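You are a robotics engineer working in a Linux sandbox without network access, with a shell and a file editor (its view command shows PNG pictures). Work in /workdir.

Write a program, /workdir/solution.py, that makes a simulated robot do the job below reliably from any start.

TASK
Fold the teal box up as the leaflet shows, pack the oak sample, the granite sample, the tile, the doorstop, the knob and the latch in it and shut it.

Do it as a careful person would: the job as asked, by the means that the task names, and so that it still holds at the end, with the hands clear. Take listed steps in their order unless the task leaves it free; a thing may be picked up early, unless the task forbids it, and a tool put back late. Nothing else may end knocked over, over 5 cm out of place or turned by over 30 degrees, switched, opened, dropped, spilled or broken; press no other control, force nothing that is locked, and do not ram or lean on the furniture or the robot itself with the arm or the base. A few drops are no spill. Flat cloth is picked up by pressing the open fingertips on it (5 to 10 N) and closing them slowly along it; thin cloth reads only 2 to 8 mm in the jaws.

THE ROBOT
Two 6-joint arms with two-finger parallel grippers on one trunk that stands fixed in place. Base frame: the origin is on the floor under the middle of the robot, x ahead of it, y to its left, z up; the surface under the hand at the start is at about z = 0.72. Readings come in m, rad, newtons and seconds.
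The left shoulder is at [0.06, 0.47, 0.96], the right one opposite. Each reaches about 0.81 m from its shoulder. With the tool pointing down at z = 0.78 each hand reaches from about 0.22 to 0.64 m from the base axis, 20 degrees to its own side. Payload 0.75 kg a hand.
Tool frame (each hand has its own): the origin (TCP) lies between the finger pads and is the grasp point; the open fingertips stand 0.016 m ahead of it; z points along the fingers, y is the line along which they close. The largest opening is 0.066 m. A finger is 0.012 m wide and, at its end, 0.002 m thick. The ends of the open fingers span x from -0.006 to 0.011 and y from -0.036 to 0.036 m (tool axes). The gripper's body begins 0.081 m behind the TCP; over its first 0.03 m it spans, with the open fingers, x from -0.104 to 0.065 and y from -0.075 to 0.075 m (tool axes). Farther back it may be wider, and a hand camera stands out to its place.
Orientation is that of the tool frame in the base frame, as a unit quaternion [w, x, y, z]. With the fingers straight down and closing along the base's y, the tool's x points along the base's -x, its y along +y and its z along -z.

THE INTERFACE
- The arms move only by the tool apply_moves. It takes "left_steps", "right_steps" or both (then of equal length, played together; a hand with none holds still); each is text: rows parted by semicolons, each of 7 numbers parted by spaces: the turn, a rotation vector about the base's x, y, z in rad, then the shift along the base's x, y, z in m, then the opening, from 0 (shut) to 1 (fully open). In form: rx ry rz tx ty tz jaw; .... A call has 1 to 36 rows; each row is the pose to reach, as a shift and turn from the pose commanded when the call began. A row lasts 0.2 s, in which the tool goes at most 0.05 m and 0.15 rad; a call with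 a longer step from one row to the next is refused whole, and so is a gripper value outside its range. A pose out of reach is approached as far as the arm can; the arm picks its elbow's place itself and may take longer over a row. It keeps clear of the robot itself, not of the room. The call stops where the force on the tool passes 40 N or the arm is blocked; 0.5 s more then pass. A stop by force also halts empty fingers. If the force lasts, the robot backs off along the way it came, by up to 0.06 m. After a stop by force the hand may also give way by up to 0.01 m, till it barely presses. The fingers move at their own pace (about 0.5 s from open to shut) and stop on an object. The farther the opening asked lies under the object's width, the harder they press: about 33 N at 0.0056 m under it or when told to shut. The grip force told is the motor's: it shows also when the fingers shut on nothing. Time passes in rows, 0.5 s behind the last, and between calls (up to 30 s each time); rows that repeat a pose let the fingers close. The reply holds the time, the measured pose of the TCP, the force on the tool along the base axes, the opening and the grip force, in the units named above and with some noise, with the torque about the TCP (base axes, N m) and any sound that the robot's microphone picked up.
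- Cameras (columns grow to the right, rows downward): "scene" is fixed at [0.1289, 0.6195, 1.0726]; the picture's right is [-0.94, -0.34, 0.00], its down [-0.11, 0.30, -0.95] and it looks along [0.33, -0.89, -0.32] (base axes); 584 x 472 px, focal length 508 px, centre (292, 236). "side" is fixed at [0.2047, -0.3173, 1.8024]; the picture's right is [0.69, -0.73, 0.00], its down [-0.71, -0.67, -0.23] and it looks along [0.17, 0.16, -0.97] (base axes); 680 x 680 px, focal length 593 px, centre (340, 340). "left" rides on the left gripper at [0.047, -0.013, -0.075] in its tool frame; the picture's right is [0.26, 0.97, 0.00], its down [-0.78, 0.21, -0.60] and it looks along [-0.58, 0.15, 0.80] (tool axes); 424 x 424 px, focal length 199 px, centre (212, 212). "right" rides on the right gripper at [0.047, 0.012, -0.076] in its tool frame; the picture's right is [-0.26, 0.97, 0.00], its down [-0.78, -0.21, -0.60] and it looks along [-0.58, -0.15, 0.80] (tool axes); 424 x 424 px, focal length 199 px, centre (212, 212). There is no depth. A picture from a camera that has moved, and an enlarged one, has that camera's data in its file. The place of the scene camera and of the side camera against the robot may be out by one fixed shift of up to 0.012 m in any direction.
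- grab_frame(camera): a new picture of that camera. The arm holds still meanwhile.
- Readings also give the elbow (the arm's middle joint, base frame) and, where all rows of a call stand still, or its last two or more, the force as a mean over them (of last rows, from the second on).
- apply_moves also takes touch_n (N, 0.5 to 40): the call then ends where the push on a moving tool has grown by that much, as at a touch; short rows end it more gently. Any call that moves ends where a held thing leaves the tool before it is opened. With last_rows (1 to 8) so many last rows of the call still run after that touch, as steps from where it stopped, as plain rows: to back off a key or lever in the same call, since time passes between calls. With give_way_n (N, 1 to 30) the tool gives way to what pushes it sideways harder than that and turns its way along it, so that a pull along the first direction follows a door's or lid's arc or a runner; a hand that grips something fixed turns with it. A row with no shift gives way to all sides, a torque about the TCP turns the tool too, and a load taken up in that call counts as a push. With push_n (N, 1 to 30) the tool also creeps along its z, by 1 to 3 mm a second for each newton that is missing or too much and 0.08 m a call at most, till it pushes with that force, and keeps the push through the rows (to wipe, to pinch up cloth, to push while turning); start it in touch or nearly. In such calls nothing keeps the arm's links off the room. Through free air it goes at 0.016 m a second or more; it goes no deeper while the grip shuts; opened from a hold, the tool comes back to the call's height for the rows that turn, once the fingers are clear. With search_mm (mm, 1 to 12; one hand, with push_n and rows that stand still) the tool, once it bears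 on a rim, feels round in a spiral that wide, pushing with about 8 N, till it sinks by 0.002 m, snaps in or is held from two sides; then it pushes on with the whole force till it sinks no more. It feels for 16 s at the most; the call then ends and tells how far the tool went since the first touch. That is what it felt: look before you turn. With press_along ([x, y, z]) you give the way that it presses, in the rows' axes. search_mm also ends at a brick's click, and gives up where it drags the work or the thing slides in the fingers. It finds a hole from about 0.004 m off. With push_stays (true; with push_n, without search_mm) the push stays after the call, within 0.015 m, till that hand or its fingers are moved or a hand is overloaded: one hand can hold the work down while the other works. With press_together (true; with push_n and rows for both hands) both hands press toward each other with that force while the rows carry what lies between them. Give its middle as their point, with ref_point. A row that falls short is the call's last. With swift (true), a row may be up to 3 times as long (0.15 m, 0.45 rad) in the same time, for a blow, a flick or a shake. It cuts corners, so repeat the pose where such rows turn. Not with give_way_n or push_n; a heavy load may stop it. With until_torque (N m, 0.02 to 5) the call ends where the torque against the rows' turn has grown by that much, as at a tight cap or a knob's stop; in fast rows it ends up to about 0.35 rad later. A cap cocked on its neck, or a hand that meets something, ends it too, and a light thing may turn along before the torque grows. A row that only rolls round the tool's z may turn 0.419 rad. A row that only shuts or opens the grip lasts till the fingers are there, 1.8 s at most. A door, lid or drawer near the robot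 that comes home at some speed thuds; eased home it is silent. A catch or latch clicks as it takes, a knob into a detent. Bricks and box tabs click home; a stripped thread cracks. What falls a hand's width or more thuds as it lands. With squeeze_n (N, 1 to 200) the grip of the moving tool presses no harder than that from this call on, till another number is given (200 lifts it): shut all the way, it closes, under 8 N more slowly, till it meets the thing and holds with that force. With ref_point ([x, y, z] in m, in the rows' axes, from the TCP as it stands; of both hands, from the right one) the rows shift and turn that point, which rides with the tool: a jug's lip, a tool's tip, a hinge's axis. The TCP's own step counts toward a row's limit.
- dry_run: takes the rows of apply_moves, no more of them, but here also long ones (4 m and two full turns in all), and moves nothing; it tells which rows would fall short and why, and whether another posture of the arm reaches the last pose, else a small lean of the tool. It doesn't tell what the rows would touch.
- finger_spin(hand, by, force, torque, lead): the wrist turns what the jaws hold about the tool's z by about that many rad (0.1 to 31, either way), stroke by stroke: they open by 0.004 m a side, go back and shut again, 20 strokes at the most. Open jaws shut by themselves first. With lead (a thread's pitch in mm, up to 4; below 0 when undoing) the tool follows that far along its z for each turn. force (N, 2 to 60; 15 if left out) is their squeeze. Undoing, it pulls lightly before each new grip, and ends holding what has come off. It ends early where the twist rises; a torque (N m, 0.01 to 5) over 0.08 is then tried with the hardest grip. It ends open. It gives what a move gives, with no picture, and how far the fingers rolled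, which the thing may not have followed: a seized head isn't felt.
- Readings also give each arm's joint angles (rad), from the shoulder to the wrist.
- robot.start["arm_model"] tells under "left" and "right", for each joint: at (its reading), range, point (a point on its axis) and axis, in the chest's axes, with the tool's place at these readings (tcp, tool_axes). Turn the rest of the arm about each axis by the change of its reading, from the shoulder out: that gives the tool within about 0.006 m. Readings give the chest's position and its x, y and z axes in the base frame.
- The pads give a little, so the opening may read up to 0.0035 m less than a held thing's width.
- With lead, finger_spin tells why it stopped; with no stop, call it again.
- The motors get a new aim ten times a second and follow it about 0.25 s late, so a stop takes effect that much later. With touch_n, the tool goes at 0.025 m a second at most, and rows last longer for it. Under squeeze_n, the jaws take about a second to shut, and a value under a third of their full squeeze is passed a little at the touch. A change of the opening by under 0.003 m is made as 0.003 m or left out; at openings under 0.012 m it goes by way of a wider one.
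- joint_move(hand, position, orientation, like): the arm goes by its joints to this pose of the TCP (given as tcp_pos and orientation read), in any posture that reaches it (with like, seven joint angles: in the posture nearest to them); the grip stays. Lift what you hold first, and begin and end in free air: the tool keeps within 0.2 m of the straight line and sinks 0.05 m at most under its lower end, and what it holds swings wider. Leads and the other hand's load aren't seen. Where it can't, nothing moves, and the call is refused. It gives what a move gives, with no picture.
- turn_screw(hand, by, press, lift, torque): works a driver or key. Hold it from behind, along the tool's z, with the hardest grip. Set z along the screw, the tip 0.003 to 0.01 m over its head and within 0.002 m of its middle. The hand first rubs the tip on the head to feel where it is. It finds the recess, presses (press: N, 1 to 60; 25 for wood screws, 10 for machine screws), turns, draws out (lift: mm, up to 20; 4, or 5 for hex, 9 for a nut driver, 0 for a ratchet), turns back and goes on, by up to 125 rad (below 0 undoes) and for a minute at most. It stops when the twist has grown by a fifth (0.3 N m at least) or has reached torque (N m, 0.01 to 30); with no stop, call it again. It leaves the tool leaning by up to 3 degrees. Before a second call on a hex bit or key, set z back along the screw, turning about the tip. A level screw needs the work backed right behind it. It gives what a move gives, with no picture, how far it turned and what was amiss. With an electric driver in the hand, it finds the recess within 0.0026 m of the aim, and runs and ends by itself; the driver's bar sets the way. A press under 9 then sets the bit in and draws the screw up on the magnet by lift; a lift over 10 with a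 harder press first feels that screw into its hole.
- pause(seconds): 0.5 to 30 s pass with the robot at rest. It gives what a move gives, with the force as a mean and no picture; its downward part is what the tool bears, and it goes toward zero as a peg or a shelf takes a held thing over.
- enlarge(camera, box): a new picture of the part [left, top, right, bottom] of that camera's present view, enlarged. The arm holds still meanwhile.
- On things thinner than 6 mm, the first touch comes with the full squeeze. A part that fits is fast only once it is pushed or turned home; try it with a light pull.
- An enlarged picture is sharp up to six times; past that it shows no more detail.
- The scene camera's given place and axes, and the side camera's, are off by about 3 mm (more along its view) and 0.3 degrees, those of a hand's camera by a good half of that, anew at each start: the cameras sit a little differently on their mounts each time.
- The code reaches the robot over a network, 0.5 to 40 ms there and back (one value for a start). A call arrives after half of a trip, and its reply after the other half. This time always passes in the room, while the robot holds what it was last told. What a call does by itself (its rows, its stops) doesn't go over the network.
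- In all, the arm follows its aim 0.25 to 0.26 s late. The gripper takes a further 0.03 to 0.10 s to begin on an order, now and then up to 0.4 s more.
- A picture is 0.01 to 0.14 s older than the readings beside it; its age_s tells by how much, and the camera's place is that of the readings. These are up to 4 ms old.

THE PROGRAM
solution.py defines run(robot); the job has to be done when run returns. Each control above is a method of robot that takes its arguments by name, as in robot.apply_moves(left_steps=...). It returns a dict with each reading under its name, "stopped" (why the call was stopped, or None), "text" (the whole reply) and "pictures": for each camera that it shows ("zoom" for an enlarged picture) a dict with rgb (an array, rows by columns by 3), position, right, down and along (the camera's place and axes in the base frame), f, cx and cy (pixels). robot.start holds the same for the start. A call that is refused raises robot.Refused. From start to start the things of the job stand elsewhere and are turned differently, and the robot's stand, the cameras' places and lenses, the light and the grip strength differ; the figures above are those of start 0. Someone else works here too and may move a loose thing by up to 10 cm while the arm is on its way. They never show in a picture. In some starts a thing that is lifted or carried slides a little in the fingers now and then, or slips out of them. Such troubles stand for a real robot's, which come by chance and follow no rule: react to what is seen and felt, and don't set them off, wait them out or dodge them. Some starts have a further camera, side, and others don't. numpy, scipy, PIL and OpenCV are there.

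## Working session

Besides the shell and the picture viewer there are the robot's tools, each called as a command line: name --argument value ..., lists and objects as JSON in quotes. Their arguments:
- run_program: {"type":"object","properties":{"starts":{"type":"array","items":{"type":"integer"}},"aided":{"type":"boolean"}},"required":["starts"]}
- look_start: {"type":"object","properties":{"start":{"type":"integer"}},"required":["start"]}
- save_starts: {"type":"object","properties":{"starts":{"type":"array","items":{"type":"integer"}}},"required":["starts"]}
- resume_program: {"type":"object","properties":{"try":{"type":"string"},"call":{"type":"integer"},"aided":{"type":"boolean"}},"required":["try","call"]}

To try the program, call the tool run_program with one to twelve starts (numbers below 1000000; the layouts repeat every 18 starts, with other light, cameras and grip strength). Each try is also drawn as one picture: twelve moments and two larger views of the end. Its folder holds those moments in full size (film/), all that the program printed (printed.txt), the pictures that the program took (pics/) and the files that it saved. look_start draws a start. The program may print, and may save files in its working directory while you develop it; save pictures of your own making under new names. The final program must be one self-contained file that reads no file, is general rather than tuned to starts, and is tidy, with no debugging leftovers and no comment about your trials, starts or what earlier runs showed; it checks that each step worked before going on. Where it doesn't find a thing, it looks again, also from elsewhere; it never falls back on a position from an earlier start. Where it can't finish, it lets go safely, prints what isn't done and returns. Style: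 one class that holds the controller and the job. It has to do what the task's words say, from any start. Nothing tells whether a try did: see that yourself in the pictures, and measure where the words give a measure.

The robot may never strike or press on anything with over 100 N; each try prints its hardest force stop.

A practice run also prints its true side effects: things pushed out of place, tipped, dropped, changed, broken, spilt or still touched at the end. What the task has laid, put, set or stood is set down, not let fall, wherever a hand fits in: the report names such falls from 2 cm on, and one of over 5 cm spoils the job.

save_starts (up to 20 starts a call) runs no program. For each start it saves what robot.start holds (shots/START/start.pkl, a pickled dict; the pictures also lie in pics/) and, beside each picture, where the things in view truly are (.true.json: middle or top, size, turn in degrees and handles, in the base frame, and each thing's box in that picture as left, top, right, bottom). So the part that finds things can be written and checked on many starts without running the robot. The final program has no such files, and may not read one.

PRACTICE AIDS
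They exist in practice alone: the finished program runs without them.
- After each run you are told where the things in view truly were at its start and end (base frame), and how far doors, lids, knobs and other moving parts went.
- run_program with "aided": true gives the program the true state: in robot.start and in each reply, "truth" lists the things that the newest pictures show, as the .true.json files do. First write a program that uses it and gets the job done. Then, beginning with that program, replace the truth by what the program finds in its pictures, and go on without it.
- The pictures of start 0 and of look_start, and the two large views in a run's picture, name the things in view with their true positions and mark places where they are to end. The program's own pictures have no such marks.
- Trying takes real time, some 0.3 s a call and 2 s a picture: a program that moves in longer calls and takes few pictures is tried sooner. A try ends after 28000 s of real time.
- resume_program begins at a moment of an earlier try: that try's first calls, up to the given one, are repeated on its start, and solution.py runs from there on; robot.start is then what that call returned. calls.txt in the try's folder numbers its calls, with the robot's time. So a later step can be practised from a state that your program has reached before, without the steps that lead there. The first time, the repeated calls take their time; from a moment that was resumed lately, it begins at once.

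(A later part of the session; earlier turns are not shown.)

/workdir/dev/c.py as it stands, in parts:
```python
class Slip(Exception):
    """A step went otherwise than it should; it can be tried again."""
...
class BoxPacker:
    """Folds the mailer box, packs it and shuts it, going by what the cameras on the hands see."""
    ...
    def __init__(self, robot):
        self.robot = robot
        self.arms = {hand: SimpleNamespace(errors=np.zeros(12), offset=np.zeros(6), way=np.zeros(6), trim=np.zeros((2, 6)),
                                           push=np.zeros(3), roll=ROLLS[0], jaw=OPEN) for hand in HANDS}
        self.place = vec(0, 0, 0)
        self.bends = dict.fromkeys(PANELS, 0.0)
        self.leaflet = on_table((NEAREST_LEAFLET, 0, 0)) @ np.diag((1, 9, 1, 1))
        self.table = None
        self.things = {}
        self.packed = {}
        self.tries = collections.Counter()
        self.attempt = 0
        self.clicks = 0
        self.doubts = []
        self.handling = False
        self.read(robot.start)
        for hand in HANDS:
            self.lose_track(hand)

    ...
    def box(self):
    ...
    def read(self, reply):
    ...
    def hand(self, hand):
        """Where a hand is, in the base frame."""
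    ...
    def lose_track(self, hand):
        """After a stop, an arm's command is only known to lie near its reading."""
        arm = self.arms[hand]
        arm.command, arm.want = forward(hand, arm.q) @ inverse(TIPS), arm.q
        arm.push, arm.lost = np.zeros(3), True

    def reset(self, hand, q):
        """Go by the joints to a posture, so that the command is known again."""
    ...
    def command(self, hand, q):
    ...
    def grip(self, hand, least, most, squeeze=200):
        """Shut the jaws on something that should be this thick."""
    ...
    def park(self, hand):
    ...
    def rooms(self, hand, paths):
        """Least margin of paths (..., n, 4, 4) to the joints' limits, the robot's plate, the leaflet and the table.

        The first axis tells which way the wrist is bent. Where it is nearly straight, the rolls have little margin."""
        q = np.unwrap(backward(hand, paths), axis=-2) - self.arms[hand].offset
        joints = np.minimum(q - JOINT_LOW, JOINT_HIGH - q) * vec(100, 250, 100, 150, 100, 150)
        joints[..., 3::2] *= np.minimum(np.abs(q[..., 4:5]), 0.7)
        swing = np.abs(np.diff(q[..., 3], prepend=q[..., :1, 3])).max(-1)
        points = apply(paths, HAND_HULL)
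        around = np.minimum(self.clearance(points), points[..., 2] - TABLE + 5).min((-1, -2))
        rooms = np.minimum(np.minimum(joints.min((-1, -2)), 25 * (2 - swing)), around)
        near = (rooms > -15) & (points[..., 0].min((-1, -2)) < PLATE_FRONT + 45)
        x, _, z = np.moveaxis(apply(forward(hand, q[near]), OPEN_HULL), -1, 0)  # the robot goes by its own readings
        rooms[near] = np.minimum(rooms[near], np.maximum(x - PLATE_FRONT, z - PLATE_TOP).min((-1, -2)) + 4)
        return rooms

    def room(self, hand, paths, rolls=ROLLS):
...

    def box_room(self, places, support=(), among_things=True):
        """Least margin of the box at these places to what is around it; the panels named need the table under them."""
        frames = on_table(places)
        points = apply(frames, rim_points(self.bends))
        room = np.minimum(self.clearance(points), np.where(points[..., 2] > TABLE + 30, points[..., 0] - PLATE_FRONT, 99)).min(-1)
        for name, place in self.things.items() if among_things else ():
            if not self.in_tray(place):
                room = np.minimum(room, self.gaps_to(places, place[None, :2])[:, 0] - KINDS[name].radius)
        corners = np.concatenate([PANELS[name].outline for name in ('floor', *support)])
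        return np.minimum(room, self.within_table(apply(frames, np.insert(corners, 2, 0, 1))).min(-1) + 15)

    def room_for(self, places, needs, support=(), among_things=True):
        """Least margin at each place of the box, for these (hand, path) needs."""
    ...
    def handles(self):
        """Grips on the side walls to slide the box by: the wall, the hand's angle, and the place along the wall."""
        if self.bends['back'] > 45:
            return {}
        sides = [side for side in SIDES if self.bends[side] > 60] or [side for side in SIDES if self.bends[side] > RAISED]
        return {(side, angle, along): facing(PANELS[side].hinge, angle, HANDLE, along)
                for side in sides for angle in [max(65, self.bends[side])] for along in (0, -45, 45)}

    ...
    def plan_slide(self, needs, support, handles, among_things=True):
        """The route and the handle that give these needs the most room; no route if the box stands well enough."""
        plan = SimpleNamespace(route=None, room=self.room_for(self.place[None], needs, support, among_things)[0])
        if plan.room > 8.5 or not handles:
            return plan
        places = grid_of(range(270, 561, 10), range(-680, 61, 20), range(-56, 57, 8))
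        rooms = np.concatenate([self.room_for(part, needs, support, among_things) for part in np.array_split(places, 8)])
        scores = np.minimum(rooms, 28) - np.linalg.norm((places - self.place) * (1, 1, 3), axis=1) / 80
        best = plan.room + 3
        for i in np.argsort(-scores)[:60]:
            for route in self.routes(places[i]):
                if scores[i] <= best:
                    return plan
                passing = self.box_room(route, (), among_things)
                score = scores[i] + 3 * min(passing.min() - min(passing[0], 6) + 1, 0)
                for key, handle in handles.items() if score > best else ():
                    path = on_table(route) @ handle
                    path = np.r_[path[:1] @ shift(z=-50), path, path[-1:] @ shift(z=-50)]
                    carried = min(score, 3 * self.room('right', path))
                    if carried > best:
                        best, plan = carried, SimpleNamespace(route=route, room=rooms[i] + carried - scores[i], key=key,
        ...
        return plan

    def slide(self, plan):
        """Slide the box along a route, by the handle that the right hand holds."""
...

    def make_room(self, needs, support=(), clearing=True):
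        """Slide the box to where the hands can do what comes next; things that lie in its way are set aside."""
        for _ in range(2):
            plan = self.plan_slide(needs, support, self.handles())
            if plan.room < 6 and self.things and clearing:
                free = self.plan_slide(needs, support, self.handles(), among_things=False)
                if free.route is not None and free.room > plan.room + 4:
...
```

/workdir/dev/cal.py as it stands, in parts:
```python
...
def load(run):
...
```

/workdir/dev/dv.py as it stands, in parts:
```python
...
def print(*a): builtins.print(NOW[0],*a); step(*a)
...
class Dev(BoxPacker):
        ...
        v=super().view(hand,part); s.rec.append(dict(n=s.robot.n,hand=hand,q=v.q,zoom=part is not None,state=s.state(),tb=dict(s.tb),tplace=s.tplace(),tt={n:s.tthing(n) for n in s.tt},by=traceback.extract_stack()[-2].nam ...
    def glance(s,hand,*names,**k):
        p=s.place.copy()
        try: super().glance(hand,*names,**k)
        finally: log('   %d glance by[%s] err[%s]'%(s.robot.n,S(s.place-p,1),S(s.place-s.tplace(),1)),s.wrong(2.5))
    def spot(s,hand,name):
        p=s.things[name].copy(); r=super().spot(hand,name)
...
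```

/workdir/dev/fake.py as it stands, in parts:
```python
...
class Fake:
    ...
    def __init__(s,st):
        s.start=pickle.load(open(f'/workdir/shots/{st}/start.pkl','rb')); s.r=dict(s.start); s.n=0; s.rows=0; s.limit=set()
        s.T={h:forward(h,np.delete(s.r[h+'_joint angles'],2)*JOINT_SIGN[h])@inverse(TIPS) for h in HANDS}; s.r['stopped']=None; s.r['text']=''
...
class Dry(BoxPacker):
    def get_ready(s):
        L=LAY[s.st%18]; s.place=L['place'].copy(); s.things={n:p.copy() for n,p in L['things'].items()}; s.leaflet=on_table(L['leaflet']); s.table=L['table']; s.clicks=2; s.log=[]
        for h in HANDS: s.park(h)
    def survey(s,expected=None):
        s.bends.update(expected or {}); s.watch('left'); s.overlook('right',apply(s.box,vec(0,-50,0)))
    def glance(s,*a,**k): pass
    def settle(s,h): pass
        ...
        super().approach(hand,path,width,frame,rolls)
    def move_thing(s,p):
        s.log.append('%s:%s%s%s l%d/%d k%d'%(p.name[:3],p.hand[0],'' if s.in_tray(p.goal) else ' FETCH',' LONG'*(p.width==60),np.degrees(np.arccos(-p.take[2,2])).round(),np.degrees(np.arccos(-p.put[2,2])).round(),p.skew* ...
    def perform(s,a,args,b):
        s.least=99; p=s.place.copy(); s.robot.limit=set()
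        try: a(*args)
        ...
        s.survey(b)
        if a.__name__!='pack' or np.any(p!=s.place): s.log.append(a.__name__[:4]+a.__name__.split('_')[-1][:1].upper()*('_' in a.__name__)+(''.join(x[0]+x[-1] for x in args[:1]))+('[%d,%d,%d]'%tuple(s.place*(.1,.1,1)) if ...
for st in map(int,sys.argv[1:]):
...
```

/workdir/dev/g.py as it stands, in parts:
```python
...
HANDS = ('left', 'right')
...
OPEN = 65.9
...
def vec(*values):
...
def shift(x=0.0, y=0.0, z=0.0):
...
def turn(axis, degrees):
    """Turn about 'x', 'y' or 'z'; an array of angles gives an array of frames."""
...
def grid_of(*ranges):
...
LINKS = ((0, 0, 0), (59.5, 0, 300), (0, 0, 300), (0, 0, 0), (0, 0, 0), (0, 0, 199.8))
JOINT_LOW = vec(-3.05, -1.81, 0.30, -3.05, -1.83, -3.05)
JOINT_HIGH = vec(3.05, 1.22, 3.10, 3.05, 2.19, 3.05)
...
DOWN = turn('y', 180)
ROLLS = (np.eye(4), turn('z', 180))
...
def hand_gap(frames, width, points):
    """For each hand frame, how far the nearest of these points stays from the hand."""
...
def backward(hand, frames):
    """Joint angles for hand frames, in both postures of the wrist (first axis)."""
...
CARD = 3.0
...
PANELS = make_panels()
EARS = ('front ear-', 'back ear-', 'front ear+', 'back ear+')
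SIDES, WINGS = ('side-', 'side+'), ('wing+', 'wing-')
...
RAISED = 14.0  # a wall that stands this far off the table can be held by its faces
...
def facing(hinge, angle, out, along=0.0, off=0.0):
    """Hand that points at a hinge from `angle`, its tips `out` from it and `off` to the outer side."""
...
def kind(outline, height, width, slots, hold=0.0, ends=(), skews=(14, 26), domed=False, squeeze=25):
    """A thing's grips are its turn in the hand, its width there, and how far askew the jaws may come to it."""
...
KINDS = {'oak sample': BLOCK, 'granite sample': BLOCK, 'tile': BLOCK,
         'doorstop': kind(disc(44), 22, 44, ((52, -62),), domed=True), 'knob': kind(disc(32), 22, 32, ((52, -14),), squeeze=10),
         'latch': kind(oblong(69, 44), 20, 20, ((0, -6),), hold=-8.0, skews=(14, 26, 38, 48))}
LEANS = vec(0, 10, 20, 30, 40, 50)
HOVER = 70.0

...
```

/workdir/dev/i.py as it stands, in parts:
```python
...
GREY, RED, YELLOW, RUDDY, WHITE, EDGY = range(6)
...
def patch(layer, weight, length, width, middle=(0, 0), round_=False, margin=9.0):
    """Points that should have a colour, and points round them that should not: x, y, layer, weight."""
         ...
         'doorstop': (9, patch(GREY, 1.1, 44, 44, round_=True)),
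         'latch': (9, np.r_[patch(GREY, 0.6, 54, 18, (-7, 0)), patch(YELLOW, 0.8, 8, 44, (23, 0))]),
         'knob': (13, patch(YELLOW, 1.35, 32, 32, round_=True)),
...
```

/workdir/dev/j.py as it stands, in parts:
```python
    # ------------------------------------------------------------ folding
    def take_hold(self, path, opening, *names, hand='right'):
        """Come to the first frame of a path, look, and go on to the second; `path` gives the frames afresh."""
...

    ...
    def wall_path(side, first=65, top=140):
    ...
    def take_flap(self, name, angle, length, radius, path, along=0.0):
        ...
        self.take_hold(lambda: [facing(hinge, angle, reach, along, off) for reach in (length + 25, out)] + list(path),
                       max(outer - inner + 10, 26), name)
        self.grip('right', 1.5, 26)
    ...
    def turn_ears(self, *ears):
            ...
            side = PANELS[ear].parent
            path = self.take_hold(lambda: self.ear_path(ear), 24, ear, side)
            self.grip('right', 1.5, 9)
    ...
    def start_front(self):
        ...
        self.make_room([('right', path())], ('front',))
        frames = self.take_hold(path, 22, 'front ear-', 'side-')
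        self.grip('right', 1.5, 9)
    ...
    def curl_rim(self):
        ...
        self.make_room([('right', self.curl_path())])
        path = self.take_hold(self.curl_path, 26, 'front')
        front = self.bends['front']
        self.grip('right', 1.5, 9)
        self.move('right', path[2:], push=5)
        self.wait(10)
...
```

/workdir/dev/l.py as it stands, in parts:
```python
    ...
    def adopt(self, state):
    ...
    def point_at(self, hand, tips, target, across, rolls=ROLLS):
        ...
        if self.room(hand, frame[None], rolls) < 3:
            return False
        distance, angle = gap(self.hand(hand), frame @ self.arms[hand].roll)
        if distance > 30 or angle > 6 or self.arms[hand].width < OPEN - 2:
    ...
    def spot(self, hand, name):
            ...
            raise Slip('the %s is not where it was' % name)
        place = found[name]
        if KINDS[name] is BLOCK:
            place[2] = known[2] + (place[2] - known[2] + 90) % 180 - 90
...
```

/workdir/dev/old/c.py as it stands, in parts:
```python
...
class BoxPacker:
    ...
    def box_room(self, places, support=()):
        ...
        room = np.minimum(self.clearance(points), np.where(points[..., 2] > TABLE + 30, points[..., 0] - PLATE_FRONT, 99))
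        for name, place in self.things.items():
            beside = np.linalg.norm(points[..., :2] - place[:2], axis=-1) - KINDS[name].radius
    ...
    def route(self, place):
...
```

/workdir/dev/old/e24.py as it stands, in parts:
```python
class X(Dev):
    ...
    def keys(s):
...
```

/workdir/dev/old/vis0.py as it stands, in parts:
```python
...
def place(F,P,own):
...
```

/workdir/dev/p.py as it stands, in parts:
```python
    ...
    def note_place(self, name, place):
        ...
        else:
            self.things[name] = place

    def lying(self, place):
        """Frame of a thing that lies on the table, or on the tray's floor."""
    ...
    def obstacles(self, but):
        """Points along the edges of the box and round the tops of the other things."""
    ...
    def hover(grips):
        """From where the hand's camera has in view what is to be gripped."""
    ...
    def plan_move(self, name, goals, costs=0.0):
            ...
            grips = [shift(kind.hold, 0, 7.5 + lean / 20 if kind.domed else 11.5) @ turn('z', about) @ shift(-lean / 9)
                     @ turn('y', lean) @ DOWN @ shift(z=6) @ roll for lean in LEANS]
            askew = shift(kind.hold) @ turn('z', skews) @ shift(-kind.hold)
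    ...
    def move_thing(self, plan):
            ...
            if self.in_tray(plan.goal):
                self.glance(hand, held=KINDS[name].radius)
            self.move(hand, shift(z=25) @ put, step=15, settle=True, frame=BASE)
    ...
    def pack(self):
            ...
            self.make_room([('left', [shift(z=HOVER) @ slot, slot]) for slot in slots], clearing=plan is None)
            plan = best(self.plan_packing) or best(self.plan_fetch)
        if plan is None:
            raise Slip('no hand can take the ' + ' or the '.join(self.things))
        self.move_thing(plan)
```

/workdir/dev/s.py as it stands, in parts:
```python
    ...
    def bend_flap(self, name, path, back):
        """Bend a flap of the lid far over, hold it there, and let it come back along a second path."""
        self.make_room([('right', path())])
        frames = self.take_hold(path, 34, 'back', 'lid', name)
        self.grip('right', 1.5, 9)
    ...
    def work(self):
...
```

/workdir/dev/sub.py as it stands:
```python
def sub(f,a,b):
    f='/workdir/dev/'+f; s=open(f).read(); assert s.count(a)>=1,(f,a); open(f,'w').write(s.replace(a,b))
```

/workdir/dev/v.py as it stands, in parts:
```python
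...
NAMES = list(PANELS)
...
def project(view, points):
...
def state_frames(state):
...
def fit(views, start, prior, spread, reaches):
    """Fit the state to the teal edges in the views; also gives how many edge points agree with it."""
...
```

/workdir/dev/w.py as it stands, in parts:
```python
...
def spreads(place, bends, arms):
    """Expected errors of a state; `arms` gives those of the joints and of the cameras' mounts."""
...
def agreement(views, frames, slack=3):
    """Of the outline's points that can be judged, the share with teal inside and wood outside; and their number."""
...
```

```bash
cd /workdir/dev && python3 - <<'EOF'
from sub import sub
import re
sub('i.py',"patch(GREY, 0.6, 54, 18, (-7, 0)), patch(YELLOW, 0.8, 8, 44, (23, 0))","patch(GREY, 0.9, 54, 18, (-7, 0)), patch(YELLOW, 0.35, 8, 44, (23, 0))")
s=open('l.py').read()
a=s.index("        place = found[name]\n"); b=s.index("        self.things[name] = place\n        return place")
s=s[:a]+'''        place, kind = found[name], KINDS[name]
        while abs(place[2] - known[2]) > 90:
            place[:2] += 2 * kind.hold * turn('z', place[2])[:2, 0]
            place[2] -= np.copysign(180, place[2] - known[2])
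        if kind.round:
            place[2] = known[2]
'''+s[b:]
a=s.index("    def glance("); b=s.index("    def spot(")
s=s[:a]+'''    def check_box(self, hand, held=0.0):
        """The state as one hand sees it from just over the work, past a thing of radius `held` that it holds."""
        view, guess, tips = self.view(hand), self.state(), self.hand(hand)[:3, 3]
        size = 1.3 * held * view.f / np.linalg.norm(tips - view.camera[:3, 3])
        cv2.circle(view.shows, project(view, tips).astype(int), int(size), 0, -1)
        spread = spreads((1.5, 1.5, 0.4), [name != 'floor' for name in NAMES], np.zeros(12))
        state = fit([view], guess, guess, spread, (8, 5, 3, 2, 2))[0]
        (fine, _), (rough, count) = (agreement([view], state_frames(state), slack) for slack in (3, 15))
        if max(fine, rough) < 0.65 and count > 15 and all(np.linalg.norm(tips - spot) > 12 for spot in self.doubts):
            self.doubts.append(tips)  # a view that has misled once is not heeded again
            raise Slip('the box is not where it was')
        return state

    def glance(self, hand):
        self.adopt(self.check_box(hand))

'''+s[b:]
open('l.py','w').write(s)
for f in ('j.py','s.py','p.py'):
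    s=open(f).read()
    s=s.replace("self.glance(hand, held=KINDS[name].radius)","self.check_box(hand, KINDS[name].radius)")
    s=re.sub(r"self\.glance\((hand|'\w+'), [^)]*\)",r"self.glance(\1)",s)
    s=s.replace("def take_hold(self, path, opening, *names, hand='right')","def take_hold(self, path, opening, hand='right')")
    s=s.replace("max(outer - inner + 10, 26), name)","max(outer - inner + 10, 26))").replace("24, ear, side)","24)").replace("22, 'front ear-', 'side-')","22)").replace("self.curl_path, 26, 'front')","self.curl_path, 26)").replace("take_hold(path, 34, 'back', 'lid', name)","take_hold(path, 34)")
    open(f,'w').write(s)
sub('j.py',"""        front = self.bends['front']
        self.grip('right', 1.5, 9)""","""        front = self.bends['front']
        self.check_box('right')
        self.grip('right', 1.5, 9)""")
sub('j.py',"""                raise
            return False""","""                raise
            arm = self.arms[hand]
            arm.way = vec(0, -1, -1, 0, 0, 0)  # such a stop leaves the arm hanging below its command
            arm.command = self.command(hand, arm.q)
            return False""")
sub('dv.py',"""    def glance(s,hand,*names,**k):
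        p=s.place.copy()
        try: super().glance(hand,*names,**k)""","""    def glance(s,hand):
        p=s.place.copy()
        try: super().glance(hand)""")
sub('fake.py',"    def glance(s,*a,**k): pass","    def check_box(s,*a,**k): return s.state()")
EOF
grep -n "glance\|take_hold(" j.py s.py p.py | cut -c1-140; grep -n "def bend_flap\|bend_flap(" s.py
cat > st.py <<'EOF'
"""st.py: load a saved state of a run into a BoxPacker without a robot"""
import pickle,base64,zlib,glob,sys,numpy as np
exec(compile(''.join(open('/workdir/dev/'+f).read() for f in 'g.py v.py w.py i.py c.py l.py j.py p.py s.py'.split()),'all','exec'))
np.set_printoptions(precision=1,suppress=True,linewidth=200)
def state(run,n):
    b=BoxPacker.__new__(BoxPacker); b.__dict__.update(pickle.loads(zlib.decompress(base64.b64decode(open(glob.glob('/workdir/runs/%s*'%run)[0]+'/state_%d.txt'%n).read())))); return b
EOF
python3 - <<'EOF'
exec(open('/workdir/dev/st.py').read())
for n in (97,132,149):
    b=state('064_start15',n); print(n,b.place,{k:round(v) for k,v in b.bends.items() if abs(v)>3},b.leaflet[:2,3],b.arms['right'].offset*57.3)
b=state('064_start15',149); path=b.wall_path('side-',65,140); needs=[('right',path)]
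print('now',b.room_for(b.place[None],needs),b.box_room(b.place[None]),b.rooms('right',(b.box@np.array(path))[None]))
places = grid_of(range(270, 561, 10), range(-680, 61, 20), range(-56, 57, 8)); r=b.room_for(places,needs); i=np.argsort(-r)[:6]; print(np.c_[places[i],r[i]])
for k,h in b.handles().items(): print(k,b.room('right',b.box@np.array([h@shift(z=-50),h])))
print(b.plan_slide(needs,(),b.handles()).route is None)
EOF
```

```text
j.py:3:    def take_hold(self, path, opening, hand='right'):
j.py:6:        self.glance(hand)
j.py:36:        self.glance('right')
j.py:70:        self.take_hold(lambda: [self.ear_edges(ear, 0, 45), lifting[0], *onward], 60)
j.py:87:        self.take_hold(lambda: [facing(hinge, angle, reach, along, off) for reach in (length + 25, out)] + list(path),
j.py:125:            path = self.take_hold(lambda: self.ear_path(ear), 24)
j.py:154:        frames = self.take_hold(path, 22)
j.py:186:        path = self.take_hold(self.curl_path, 26)
j.py:209:        self.glance('left')
j.py:261:        self.glance(hand)
j.py:266:            self.take_hold(lambda: pinch, 46, hand=hand)
j.py:272:        self.take_hold(lambda: path, 30)
s.py:6:        frames = self.take_hold(path, 34)
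s.py:67:        self.glance('right')
s.py:76:        self.glance('right')
3:    def bend_flap(self, name, path, back):
30:        self.bend_flap(wing, lambda: self.wing_path(wing), back)
38:        self.bend_flap('tuck', self.tuck_path, [facing(crease('tuck', {'back': 24}), angle, 20) for angle in sweep(120, 75)])
97 [ 305.8 -249.7   -0.1] {'side+': 82} [ 544.5 -317.8] [-0.7 -0.3  0.   2.4  0.1  1.3]
132 [ 376.9 -439.3  -15.7] {'side+': 79, 'front ear-': 23} [ 544.5 -317.8] [-0.7 -0.3  0.   2.4  0.1  1.3]
149 [ 402.7 -436.6  -16. ] {'side+': 79, 'side-': 27, 'front ear-': 23} [ 544.5 -317.8] [-0.7 -0.3  0.   2.4  0.1  1.3]
now [-2.5] [-1.2] [[  -2.5]
 [-159. ]]
[[ 470.  -680.    56.    27.5]
 [ 410.  -680.    56.    27.5]
 [ 440.  -680.    56.    27.5]
 [ 440.  -680.    48.    27.5]
 [ 430.  -680.    56.    27.5]
 [ 430.  -680.    48.    27.5]]
('side+', np.float64(78.60110567201204), 0) -10.569779776586097
('side+', np.float64(78.60110567201204), -45) -12.219852577554798
('side+', np.float64(78.60110567201204), 45) -13.649915671727673
True
```

```bash
cd /workdir/dev && python3 - <<'EOF'
from sub import sub
sub('s.py',"def bend_flap(self, name, path, back)","def bend_flap(self, path, back)")
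sub('s.py',"self.bend_flap(wing, lambda","self.bend_flap(lambda")
sub('s.py',"self.bend_flap('tuck', self","self.bend_flap(self")
sub('c.py',"""        sides = [side for side in SIDES if self.bends[side] > 60] or [side for side in SIDES if self.bends[side] > RAISED]
""","""        sides = sorted((side for side in SIDES if self.bends[side] > RAISED), key=lambda side: self.bends[side] < 60)
""")
sub('fake.py',"""        for h in HANDS: s.park(h)
""","""        s.rng=np.random.default_rng(s.st)
        if s.st>=18:
            s.place+=s.rng.normal(0,(5,4,.5)); s.leaflet=s.leaflet@shift(*s.rng.normal(0,(5,10)))
            for a in s.arms.values(): a.offset=s.rng.normal(0,.02,6)*(.7,.7,.7,1.3,1,1.3)
            for e in EARS: s.tries['tip ear',(e,),0]=int(s.rng.random()<.25)
        for h in HANDS: s.park(h)
""")
sub('fake.py',"s.bends.update(expected or {}); ","s.bends.update({k:v+(s.st>=18)*s.rng.uniform(-2.5,2.5) for k,v in (expected or {}).items()}); s.place=s.place+(s.st>=18)*s.rng.normal(0,(2,3,.6)); ")
sub('fake.py',"s.least=99; p=s.place.copy()","s.least=99; p=s.place.copy(); s.slid=False")
sub('fake.py',"    def move_thing(s,p):","    def slide(s,p): s.slid=True; super().slide(p)\n    def move_thing(s,p):")
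s=open('fake.py').read().replace("np.any(p!=s.place)","s.slid"); open('fake.py','w').write(s)
s=open('dry').read()
s=s.replace("python3 fake.py 0 1 2 3 4 5 6 7 8 >","python3 fake.py $(seq ${1:-0} 2 ${2:-17}) >").replace("python3 fake.py 9 10 11 12 13 14 15 16 17 >","python3 fake.py $(seq $((${1:-0}+1)) 2 ${2:-17}) >")
s=s.replace("    print(w[0],'slides'","    if not re.search(r'FAIL|Error|\\{|!-|![0-2]\\b|Not done',l): continue\n    print(w[0],int(w[0])%18 if w[0].isdigit() else l,'slides'").replace("\\S*[!{]\\S*|\\S+ (?:FETCH|LONG)\\S*|FAIL.*|calls.*|","\\S*(?:!-|![0-2]\\b|\\{)\\S*|FAIL.*|")
open('dry','w').write(s)
EOF
sed -i 's#shots/{st}/#shots/{st%18}/#' fake.py; time ./dry 18 89
```

```text
22 4 slides 7 stanSs-!2
28 10 slides 6 FAIL pack () there is no room for the right hand room -13 [ 311. -135.    7.]
40 4 slides 9 FAIL pack () no hand can take the doorstop room 99 [432.  67. -16.]
58 4 slides 9 stanSs+!1
64 10 slides 7 FAIL pack () no hand can take the latch room 99 [363.  -6.   7.]
68 14 slides 8 stanSs-!2
82 10 slides 7 raisSf-[45,-60,25]!0, FAIL pack () no hand can take the latch room 99 [338. -18.  -1.]
87 15 slides 10 turnEf-[37,-32,7]!2
real	7m1.176s
user	12m37.037s
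sys	1m0.391s
```

```bash
cd /workdir/dev && grep -E "^(28|40|64|82) " /tmp/dry.txt | cut -c1-600; cat > t9.py <<'EOF'
import sys; A=sys.argv[1:]; sys.argv=sys.argv[:1]
exec(open('/workdir/dev/fake.py').read())
import io,contextlib
for st in map(int,A):
    d=Dry(Fake(st)); d.st=st; d.least=99
    with contextlib.redirect_stdout(io.StringIO()):
        try: d.work()
        except SystemExit: pass
    pickle.dump({k:v for k,v in d.__dict__.items() if k!='robot'},open('/tmp/d%d.pkl'%st,'wb'))
    print(st,d.place,d.things,'leaflet',d.leaflet[:2,3],{h:(a.offset*57.3).round(1).tolist() for h,a in d.arms.items()})
    for name in d.things:
        kind,points=KINDS[name],d.obstacles(name)
        for hand in HANDS:
          best=[]
          for roll,(about,width,skews) in itertools.product(ROLLS,kind.grips):
            for lean in LEANS:
                g=shift(kind.hold, 0, 7.5 + lean / 20 if kind.domed else 11.5) @ turn('z', about) @ shift(-lean / 9)@ turn('y', lean) @ DOWN @ shift(z=6) @ roll
                T=d.lying(d.things[name])@shift(kind.hold) @ turn('z', skews) @ shift(-kind.hold)@g
                r=d.room(hand,np.stack([shift(z=HOVER)@T,d.hover(T),T],1),ROLLS[:1]); gp=hand_gap(T,min(width+24,OPEN),points)
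                for k in range(len(skews)): best.append((round(min(r[k],2*gp[k]+6),1),round(r[k],1),round(gp[k],1),about,lean,skews[k],[round(float(d.room(hand,x[None],ROLLS[:1]))) for x in (shift(z=HOVER)@T[k],d.hover(T[k]),T[k])] if r[k]>-10 else 0))
          best.sort(key=lambda x:-x[0]); print('  ',name,hand,[tuple(float(y) if np.isscalar(y) else y for y in x) for x in best[:3]])
EOF
(python3 t9.py 40 64 > /tmp/o1 &  python3 t9.py 28 82 >/tmp/o2; wait); cat /tmp/o1 /tmp/o2 | cut -c1-330
```

```text
28 [tip_Eb+, raisSb+[39,-25,-15], stanSs+, tip_Ef-, raisSf-[45,-34,-7], stanSs-, turnEf-[39,-24,0], turnEf+, starF[40,-26,0], raisF[40,-31,9], curlR, rollI[30,-13,9], starB, doo:r l20/20 k0] FAIL pack () there is no room for the right hand room -13 [ 311. -135.    7.]
40 [tip_Eb+, raisSb+, stanSs+, tip_Eb-[38,-43,1], raisSb-[40,-63,55], stanSs-, kno:l FETCH l0/0 k0, lat:l FETCH l0/0 k0, oak:l FETCH l30/30 k0, turnEf-[41,-9,-8], turnEf+[34,-18,-32], starF[34,-23,0], raisF[31,-32,0], curlR, rollI[40,-4,-16], starB[37,-10,-16], til:l l0/0 k0, lat:l l0/0 k0, pack[43,6,-14], kno:l l10/10 k0, gra:r l10/10 k0, oak:l l10/10 k14] FAIL pack () no hand can take the doorstop room 99 [432.  67. -16.]
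64 [tip_Eb+, raisSb+[39,-26,-22], stanSs+, tip_Ef-, raisSf-[46,-45,24], stanSs-, turnEf-[41,-26,8], turnEf+, starF, raisF[40,-29,17], curlR, rollI[31,-14,7], starB, doo:r l20/20 k0, gra:l l10/10 k0, pack[31,-9,9], kno:l l20/20 k0, oak:l FETCH l0/0 k26, til:l l0/0 k0, pack[35,0,7], oak:l l10/10 k0] FAIL pack () no hand can take the latch room 99 [363.  -6.   7.]
82 [tip_Ef-, raisSf-[45,-60,25]!0, stanSs-, tip_Ef+, raisSf+[45,-60,33], stanSs+!7, turnEf-[40,-24,0], turnEf+, starF, raisF[39,-31,7], curlR, rollI[32,-10,-25]!6, starB[34,-11,-17], oak:l l0/0 k0, doo:r l20/20 k0, til:l l0/0 k0, pack[33,-2,0], kno:l l10/10 k0, gra:l l10/10 k0] FAIL pack () no hand can take the latch room 99 [338. -18.  -1.]
40 [432.  67. -16.] {'doorstop': array([ 583.,  -36., -178.])} leaflet [ 538. -361.] {'left': [-0.8, -0.3, 1.1, -1.4, -0.8, 0.3], 'right': [0.1, 0.3, -0.5, -1.4, -1.5, 0.5]}
   doorstop left [(-25.6, -13.0, -15.8, 0.0, 50.0, 320.0, 0.0), (-33.0, -20.0, -19.5, 0.0, 50.0, 300.0, 0.0), (-40.8, -40.8, -10.0, 0.0, 40.0, 320.0, 0.0)]
   doorstop right [(2.8, 10.5, -1.6, 0.0, 30.0, 40.0, [43, 50, 10]), (2.7, 6.2, -1.7, 0.0, 30.0, 20.0, [39, 44, 6]), (2.2, 2.2, -1.0, 0.0, 30.0, 20.0, [35, 50, 2])]
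64 [363.  -6.   7.] {'latch': array([638.,  92.,  44.])} leaflet [ 628. -195.] {'left': [1.0, -0.8, -0.0, -0.4, -0.4, 0.4], 'right': [-0.8, -1.1, -0.6, -1.4, 0.9, -0.1]}
   latch left [(3.7, 3.7, 27.2, 180.0, 50.0, -48.0, [43, 50, 4]), (-3.9, -3.9, 6.8, 180.0, 40.0, -48.0, [32, 50, -4]), (-6.0, -6.0, 40.8, 180.0, 40.0, -48.0, [30, 50, -6])]
   latch right [(-49.5, -49.5, 63.3, 0.0, 0.0, 0.0, 0.0), (-49.5, -49.5, 60.9, 0.0, 0.0, 14.0, 0.0), (-49.5, -49.5, 66.3, 0.0, 0.0, 26.0, 0.0)]
28 [ 311. -135.    7.] {'oak sample': array([431.,  28., -38.]), 'granite sample': array([464., 131., 172.]), 'tile': array([595., 255.,  10.]), 'knob': array([ 385.,  285., -137.]), 'latch': array([638.,  92.,  44.])} leaflet [ 620. -204.] {'left': [0.7, -0.0, -0.9, 0.6, -0.5, 1.5], 'right': [-0.3, 0.6, -0.9, 2.5, -0.9, -0.9]}
   oak sample left [(45.9, 48.0, 19.9, 180.0, 30.0, -26.0, [50, 50, 50]), (39.9, 49.6, 16.9, 180.0, 20.0, -26.0, [50, 50, 50]), (37.2, 40.8, 15.6, 180.0, 40.0, -26.0, [50, 50, 44])]
   oak sample right [(42.5, 50.0, 18.2, 270.0, 20.0, 0.0, [50, 50, 50]), (16.0, 49.9, 5.0, 270.0, 30.0, 0.0, [50, 50, 50]), (13.9, 13.9, 32.6, 270.0, 10.0, 0.0, [37, 45, 14])]
   granite sample left [(50.0, 50.0, 34.0, 0.0, 0.0, 0.0, [50, 50, 50]), (50.0, 50.0, 31.9, 0.0, 0.0, 14.0, [50, 50, 50]), (50.0, 50.0, 36.5, 0.0, 0.0, 26.0, [50, 50, 50])]
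   granite sample right [(-34.1, -34.1, 1.2, 90.0, 50.0, 0.0, 0.0), (-40.6, -31.6, -23.3, 90.0, 50.0, 0.0, 0.0), (-43.1, -43.1, 34.0, 0.0, 0.0, 0.0, 0.0)]
   tile left [(50.0, 50.0, 62.9, 180.0, 10.0, -26.0, [50, 50, 50]), (49.9, 49.9, 61.6, 180.0, 10.0, -14.0, [50, 50, 50]), (49.8, 49.8, 54.8, 180.0, 10.0, 0.0, [50, 50, 50])]
   tile right [(-41.7, -41.7, 81.5, 0.0, 0.0, 0.0, 0.0), (-41.7, -41.7, 81.5, 0.0, 0.0, 14.0, 0.0), (-41.7, -41.7, 79.5, 0.0, 0.0, 26.0, 0.0)]
   knob left [(50.0, 50.0, 83.5, 0.0, 0.0, 0.0, [50, 50, 50]), (50.0, 50.0, 78.6, 0.0, 0.0, 20.0, [50, 50, 50]), (50.0, 50.0, 83.5, 0.0, 0.0, 40.0, [50, 50, 50])]
   knob right [(-42.3, -42.3, 83.5, 0.0, 0.0, 0.0, 0.0), (-42.3, -42.3, 78.6, 0.0, 0.0, 20.0, 0.0), (-42.3, -42.3, 83.5, 0.0, 0.0, 40.0, 0.0)]
   latch left [(7.2, 7.2, 23.3, 180.0, 50.0, -48.0, [46, 50, 7]), (-0.5, -0.5, -2.7, 180.0, 40.0, -48.0, [36, 50, 0]), (-2.5, -2.5, 41.1, 180.0, 40.0, -48.0, [33, 50, -3])]
   latch right [(-42.4, -42.4, 83.5, 0.0, 0.0, 0.0, 0.0), (-42.4, -42.4, 83.5, 0.0, 0.0, 14.0, 0.0), (-42.4, -42.4, 83.5, 0.0, 0.0, 26.0, 0.0)]
82 [338. -18.  -1.] {'latch': array([638.,  92.,  44.])} leaflet [ 616. -212.] {'left': [-0.6, -1.4, -0.3, 1.3, 0.2, -0.3], 'right': [-1.2, 1.5, -1.2, 1.7, -0.9, 0.2]}
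   latch left [(1.2, 1.2, 36.7, 180.0, 50.0, -48.0, [40, 50, 1]), (-6.4, -6.4, 15.7, 180.0, 40.0, -48.0, [30, 50, -6]), (-8.5, -8.5, 57.0, 180.0, 40.0, -48.0, [27, 50, -8])]
   latch right [(-38.5, -38.5, 78.0, 0.0, 0.0, 0.0, 0.0), (-38.5, -38.5, 71.6, 0.0, 0.0, 14.0, 0.0), (-38.5, -38.5, 80.8, 0.0, 0.0, 26.0, 0.0)]
```

```bash
cd /workdir/dev && python3 - <<'EOF'
exec(open('/workdir/dev/st.py').read())
b=BoxPacker.__new__(BoxPacker); b.__dict__.update(pickle.load(open('/tmp/d28.pkl','rb')))
slots = [facing(shift(x, y, CARD) @ turn('z', 90), 70, 8) @ turn('z', 90) for x in (-48, 48) for y in (-54, 50)]
needs=[('left', [shift(z=HOVER) @ slot, slot]) for slot in slots]
p=b.plan_slide(needs,(),b.handles()); print(b.place,p.room,p.key,p.route[-1],b.bends)
side,angle,along=p.key; hinge=PANELS[side].hinge
P=[facing(hinge,angle,r,along,0) for r in (83,74,33)]
for k in range(3): print([b.rooms('right',(b.box@np.array([P[k]])@roll)[None]).ravel() for roll in ROLLS])
print([b.rooms('right',(b.box@np.array(P[1:]+list(p.path))@roll)[None]).ravel() for roll in ROLLS])
print([b.rooms('right',(b.box@np.array(P[:1]+list(p.path))@roll)[None]).ravel() for roll in ROLLS])
print(np.degrees(backward('right',b.box@np.array(P+list(p.path)))[0]))
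import json; print([j['range'] for j in pickle.load(open('/workdir/shots/0/start.pkl','rb'))['arm_model']['left']['joints']] if 'joints' in pickle.load(open('/workdir/shots/0/start.pkl','rb'))['arm_model']['left'] else pickle.load(open('/workdir/shots/0/start.pkl','rb'))['arm_model']['left'].keys())
EOF
```

```text
[ 310.9 -135.4    6.8] -45.899687994019416 ('side-', np.float64(87.08433711953671), 45) [ 300. -100.   16.] {'floor': np.float64(0.0), 'front': np.float64(87.81226422088854), 'rim': 81, 'inner': 98, 'back': 16.943721332360624, 'lid': -3.0125430926978742, 'tuck': np.float64(0.0), 'side+': np.float64(90.40071813194487), 'front ear+': np.float64(90.03307463465318), 'back ear+': np.float64(91.33230853179127), 'wing+': np.float64(0.0), 'side-': np.float64(87.08433711953671), 'front ear-': np.float64(86.01590519929061), 'back ear-': np.float64(90.82657901910633), 'wing-': np.float64(0.0)}
[array([-2.4, -3.2]), array([-2.6, -3.2])]
[array([-7.2, -4.8]), array([-7.4, -5. ])]
[array([-14.3, -13.5]), array([-14.5, -13.5])]
[array([-14.3, -13.5]), array([-14.5, -13.5])]
[array([-14.3, -13.5]), array([-14.5, -13.5])]
[[ 62.5  10.9 127.5  -3.8  40.  -31.4]
 [ 62.4  12.4 127.8  -3.9  38.2 -31.3]
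 [ 62.1  19.5 128.4  -4.7  30.6 -30.6]
 [ 62.1  19.5 128.4  -4.7  30.6 -30.6]
 [ 63.   20.4 126.6  -4.4  31.3 -34.6]
 [ 63.   20.4 126.6  -4.4  31.3 -34.6]
 [ 63.8  21.4 124.6  -4.1  32.1 -38.8]]
dict_keys(['at', 'range', 'point', 'axis', 'slides', 'tcp', 'tool_axes'])
```

```bash
cd /workdir/dev && python3 - <<'EOF'
from sub import sub
sub('g.py',"JOINT_LOW = vec(-3.05, -1.81, 0.30,","JOINT_LOW = vec(-3.05, -1.81, 0.35,")
sub('c.py',"vec(100, 250, 100, 150, 100, 150)","vec(100, 250, 80, 150, 100, 150)")
sub('g.py',"LEANS = vec(0, 10, 20, 30, 40, 50)\n","""LEANS = vec(0, 10, 20, 30, 40, 50, 54)
DEPTHS = vec(0, 1, 2, 3.5, 4.5, 5.5, -4)  # how far past a thing's middle the hand goes at each lean
""")
sub('p.py',"@ turn('z', about) @ shift(-lean / 9)","@ turn('z', about) @ shift(-depth)")
sub('p.py',"@ roll for lean in LEANS]","@ roll for lean, depth in zip(LEANS, DEPTHS)]")
sub('c.py',"""                    carried = min(score, 3 * self.room('right', path))
                    if carried > best:""","""                    room = self.room('right', path)
                    carried = min(score, 3 * room)
                    if carried > best and room > -4:""")
sub('c.py',"""[:, 0] - KINDS[name].radius)""","""[:, 0] - KINDS[name].radius - self.berth)""")
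sub('c.py',"        self.attempt = 0\n","        self.attempt = 0\n        self.berth = 0.0\n")
sub('p.py',"""            plan = best(self.plan_packing) or best(self.plan_fetch)
""","""            plan = best(self.plan_packing) or best(self.plan_fetch)
        if plan is None:  # the box may stand in the way
            self.berth = 60.0
            try:
                self.make_room([], clearing=False)
            finally:
                self.berth = 0.0
            plan = best(self.plan_packing) or best(self.plan_fetch)
""")
EOF
sed -n '/def pack/,$p' p.py; time python3 fake.py 28 40 64 82 | cut -c1-700 | grep -o "^[0-9]* \|starB.*"
```

```text
    def pack(self):
        """Pack one thing; where none can be, bring the tray or a thing to where it can."""
        def best(planner):
            return max(filter(None, map(planner, self.things)), key=lambda plan: plan.score, default=None)

        slots = [facing(shift(x, y, CARD) @ turn('z', 90), 70, 8) @ turn('z', 90) for x in (-48, 48) for y in (-54, 50)]
        plan = best(self.plan_packing)
        if plan is None or plan.score < 32:
            self.make_room([('left', [shift(z=HOVER) @ slot, slot]) for slot in slots], clearing=plan is None)
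            plan = best(self.plan_packing) or best(self.plan_fetch)
        if plan is None:  # the box may stand in the way
            self.berth = 60.0
            try:
                self.make_room([], clearing=False)
            finally:
                self.berth = 0.0
            plan = best(self.plan_packing) or best(self.plan_fetch)
        if plan is None:
            raise Slip('no hand can take the ' + ' or the '.join(self.things))
        self.move_thing(plan)
28 
starB doo:r l20/20 k0 oak:l l0/0 k0 pack[30,-10,17] kno:l l20/20 k0 til:l l0/0 k0 pack[33,-2,0] gra:l l10/10 k0 lat:l l50/30 k-48 bendWw+[36,-10,8] bendWw- bendT swinL | calls 404 rows 2869 16s
40 
starB[37,-10,-16] til:l l0/0 k0 lat:l l0/0 k0 pack[43,6,-14] kno:l l10/10 k0 gra:r l10/10 k0 oak:l l10/10 k14 doo:r l30/10 k0 pack[36,5,0] bendWw+[38,-21,0] bendWw- bendT swinL | calls 465 rows 3398 12s
64 
starB doo:r l20/20 k0 gra:l l10/10 k0 pack[31,-9,9] kno:l l20/20 k0 oak:l FETCH l0/0 k26 til:l l0/0 k0 pack[35,0,7] oak:l l10/10 k0 lat:l FETCH l54/54 k-48 lat:l l0/0 k0 bendWw+[37,-5,7] bendWw- bendT swinL[36,-10,17] | calls 438 rows 3237 20s
82 
starB[34,-11,-17] oak:l l0/0 k0 doo:r l20/20 k0 til:l l0/0 k0 pack[33,-2,0] kno:l l10/10 k0 gra:l l10/10 k0 lat:l FETCH l54/54 k-48 lat:l l0/0 k0 bendWw+[35,-9,8] bendWw- bendT swinL | calls 400 rows 3075 14s
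real	1m2.967s
user	0m59.530s
sys	0m3.419s
```

```bash
cd /workdir/dev && python3 - <<'EOF'
from sub import sub
s=open('c.py').read()
s=s.replace("        self.berth = 0.0\n","").replace("KINDS[name].radius - self.berth)","KINDS[name].radius - berth)")
s=s.replace("among_things=True","berth=0.0").replace("self.things.items() if among_things else ():","self.things.items():").replace("among_things=False","berth=-np.inf").replace("among_things","berth")
s=s.replace("def make_room(self, needs, support=(), clearing=True):","def make_room(self, needs, support=(), clearing=True, berth=0.0):")
s=s.replace("""            plan = self.plan_slide(needs, support, self.handles())
            if plan.room < 6""","""            plan = self.plan_slide(needs, support, self.handles(), berth)
            if plan.room < 6""")
s=s.replace('''"""Least margin of the box at these places to what is around it; the panels named need the table under them."""''','''"""Least margin of the box at these places to what is around it, beyond a berth for the things.

        The floor and the panels named need the table under them."""''')
open('c.py','w').write(s)
sub('p.py',"""            self.berth = 60.0
            try:
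                self.make_room([], clearing=False)
            finally:
                self.berth = 0.0
""","""            self.make_room([], clearing=False, berth=60.0)
""")
EOF
grep -n berth c.py | cut -c1-150; ./mk dev "" 064_start10 577
```

```text
296:    def box_room(self, places, support=(), berth=0.0):
297:        """Least margin of the box at these places to what is around it, beyond a berth for the things.
305:                room = np.minimum(room, self.gaps_to(places, place[None, :2])[:, 0] - KINDS[name].radius - berth)
309:    def room_for(self, places, needs, support=(), berth=0.0):
311:        room = self.box_room(places, support, berth)
332:    def plan_slide(self, needs, support, handles, berth=0.0):
334:        plan = SimpleNamespace(route=None, room=self.room_for(self.place[None], needs, support, berth)[0])
338:        rooms = np.concatenate([self.room_for(part, needs, support, berth) for part in np.array_split(places, 8)])
345:                passing = self.box_room(route, (), berth)
369:    def make_room(self, needs, support=(), clearing=True, berth=0.0):
372:            plan = self.plan_slide(needs, support, self.handles(), berth)
374:                free = self.plan_slide(needs, support, self.handles(), berth=-np.inf)
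```

resume_program --try "064_start10" --call 577 --aided true

```text
start 10: the program ran to its end; ended at 1615 s after 247 calls; force stops 2, the hardest at 40 N; side effects: none; picture: runs/065_start10/film.png
truly, at the start (base frame, m): teal box middle [0.432, -0.242, 0.721], turned 157.0 degrees; oak sample middle [0.431, 0.028, 0.729], turned -38.0 degrees; teal box inside top [0.431, -0.244, 0.723], turned 157.0 degrees; granite sample middle [0.464, 0.131, 0.729], turned 172.0 degrees; tile middle [0.595, 0.255, 0.729], turned 10.0 degrees; doorstop middle [0.317, 0.102, 0.731], turned -146.0 degrees; knob middle [0.385, 0.285, 0.731], turned -137.0 degrees; latch middle [0.638, 0.092, 0.73], turned 44.0 degrees; teal box right side middle [0.32, -0.195, 0.721], turned to 0.0 degrees (shut 90.0, open 0.0); teal box right front ear middle [0.371, -0.078, 0.721], turned to -0.0 degrees (shut 90.0, open 0.0); teal box front wall middle [0.482, -0.126, 0.721], turned to -0.0 degrees (shut 90.0, open 0.0); teal box wall top middle [0.493, -0.101, 0.721], turned to -0.0 degrees (shut 90.0, open 0.0); teal box inner wall middle [0.503, -0.076, 0.721], turned to 0.0 degrees (shut 90.0, open 0.0); teal box right back ear middle [0.271, -0.31, 0.721], turned to 0.0 degrees (shut 90.0, open 0.0); teal box back wall middle [0.382, -0.359, 0.721], turned to -0.0 degrees (shut 90.0, open 0.0); teal box left side middle [0.543, -0.29, 0.721], turned to 0.0 degrees (shut 90.0, open 0.0)
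truly, at the end (base frame, m): teal box middle [0.379, -0.089, 0.721], turned -160.0 degrees; oak sample middle [0.318, -0.069, 0.732], turned -71.0 degrees; teal box inside top [0.38, -0.091, 0.723], turned -160.0 degrees; granite sample middle [0.354, -0.161, 0.732], turned -70.0 degrees; tile middle [0.409, -0.031, 0.732], turned -70.0 degrees; doorstop middle [0.448, -0.129, 0.734], turned 95.0 degrees; knob middle [0.435, -0.082, 0.734], turned 4.0 degrees; latch middle [0.382, -0.1, 0.733], turned -71.0 degrees; teal box right back ear middle [0.348, -0.205, 0.746], turned to 89.5 degrees (shut 90.0, open 0.0); teal box back wall middle [0.414, -0.186, 0.746], turned to 87.5 degrees (shut 90.0, open 0.0); teal box right lid wing middle [0.294, -0.125, 0.749], turned to 88.9 degrees (shut 90.0, open 0.0); teal box right side middle [0.289, -0.122, 0.746], turned to 90.5 degrees (shut 90.0, open 0.0); teal box left back ear middle [0.477, -0.159, 0.746], turned to 89.5 degrees (shut 90.0, open 0.0); teal box lid middle [0.382, -0.096, 0.768], turned to 94.0 degrees (shut 90.0, open 0.0)
truly, parts that move: teal box right side turns from 90 (shut) to 0 (open) degrees: 0 at the start, -0.4 to 138.5 on the way, 90.5 at the end; teal box right front ear turns from 90 (shut) to 0 (open) degrees: -0 at the start, -6.4 to 157.5 on the way, 89.6 at the end; teal box front wall turns from 90 (shut) to 0 (open) degrees: -0 at the start, -0.8 to 90.8 on the way, 89.4 at the end; teal box wall top turns from 90 (shut) to 0 (open) degrees: -0 at the start, -0.2 to 103.3 on the way, 93.7 at the end; teal box inner wall turns from 90 (shut) to 0 (open) degrees: 0 at the start, 0 to 111.1 on the way, 85.5 at the end; teal box right back ear turns from 90 (shut) to 0 (open) degrees: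 0 at the start, -6.2 to 157.8 on the way, 89.5 at the end; teal box back wall turns from 90 (shut) to 0 (open) degrees: -0 at the start, -0.4 to 87.5 on the way, 87.5 at the end; teal box left side turns from 90 (shut) to 0 (open) degrees: 0 at the start, -0.1 to 138.6 on the way, 89.8 at the end
577 pack did not work: the left hand met something on its way
664 bend wing did not work: stopped in row 36 (right hand): the held thing left the tool; the commanded pose is now the measured one
742 swing lid did not work: stopped in row 3 (right hand): the force on the tool passed its limit at 40 N (the readings are from after the stop); the commanded pose is now the measured one
782 The box is folded, packed and shut.
782 END calls 824 t 1615 cpu 50 {'oak ': '-50 40 12', 'gran': '-48 -59 12', 'tile': '48 44 12', 'door': '51 -61 14', 'knob': '55 -13 14', 'latc': '-1 -11 13'} front 89 back 88 lid 94 tuck 86 w+ 88 w- 89
```

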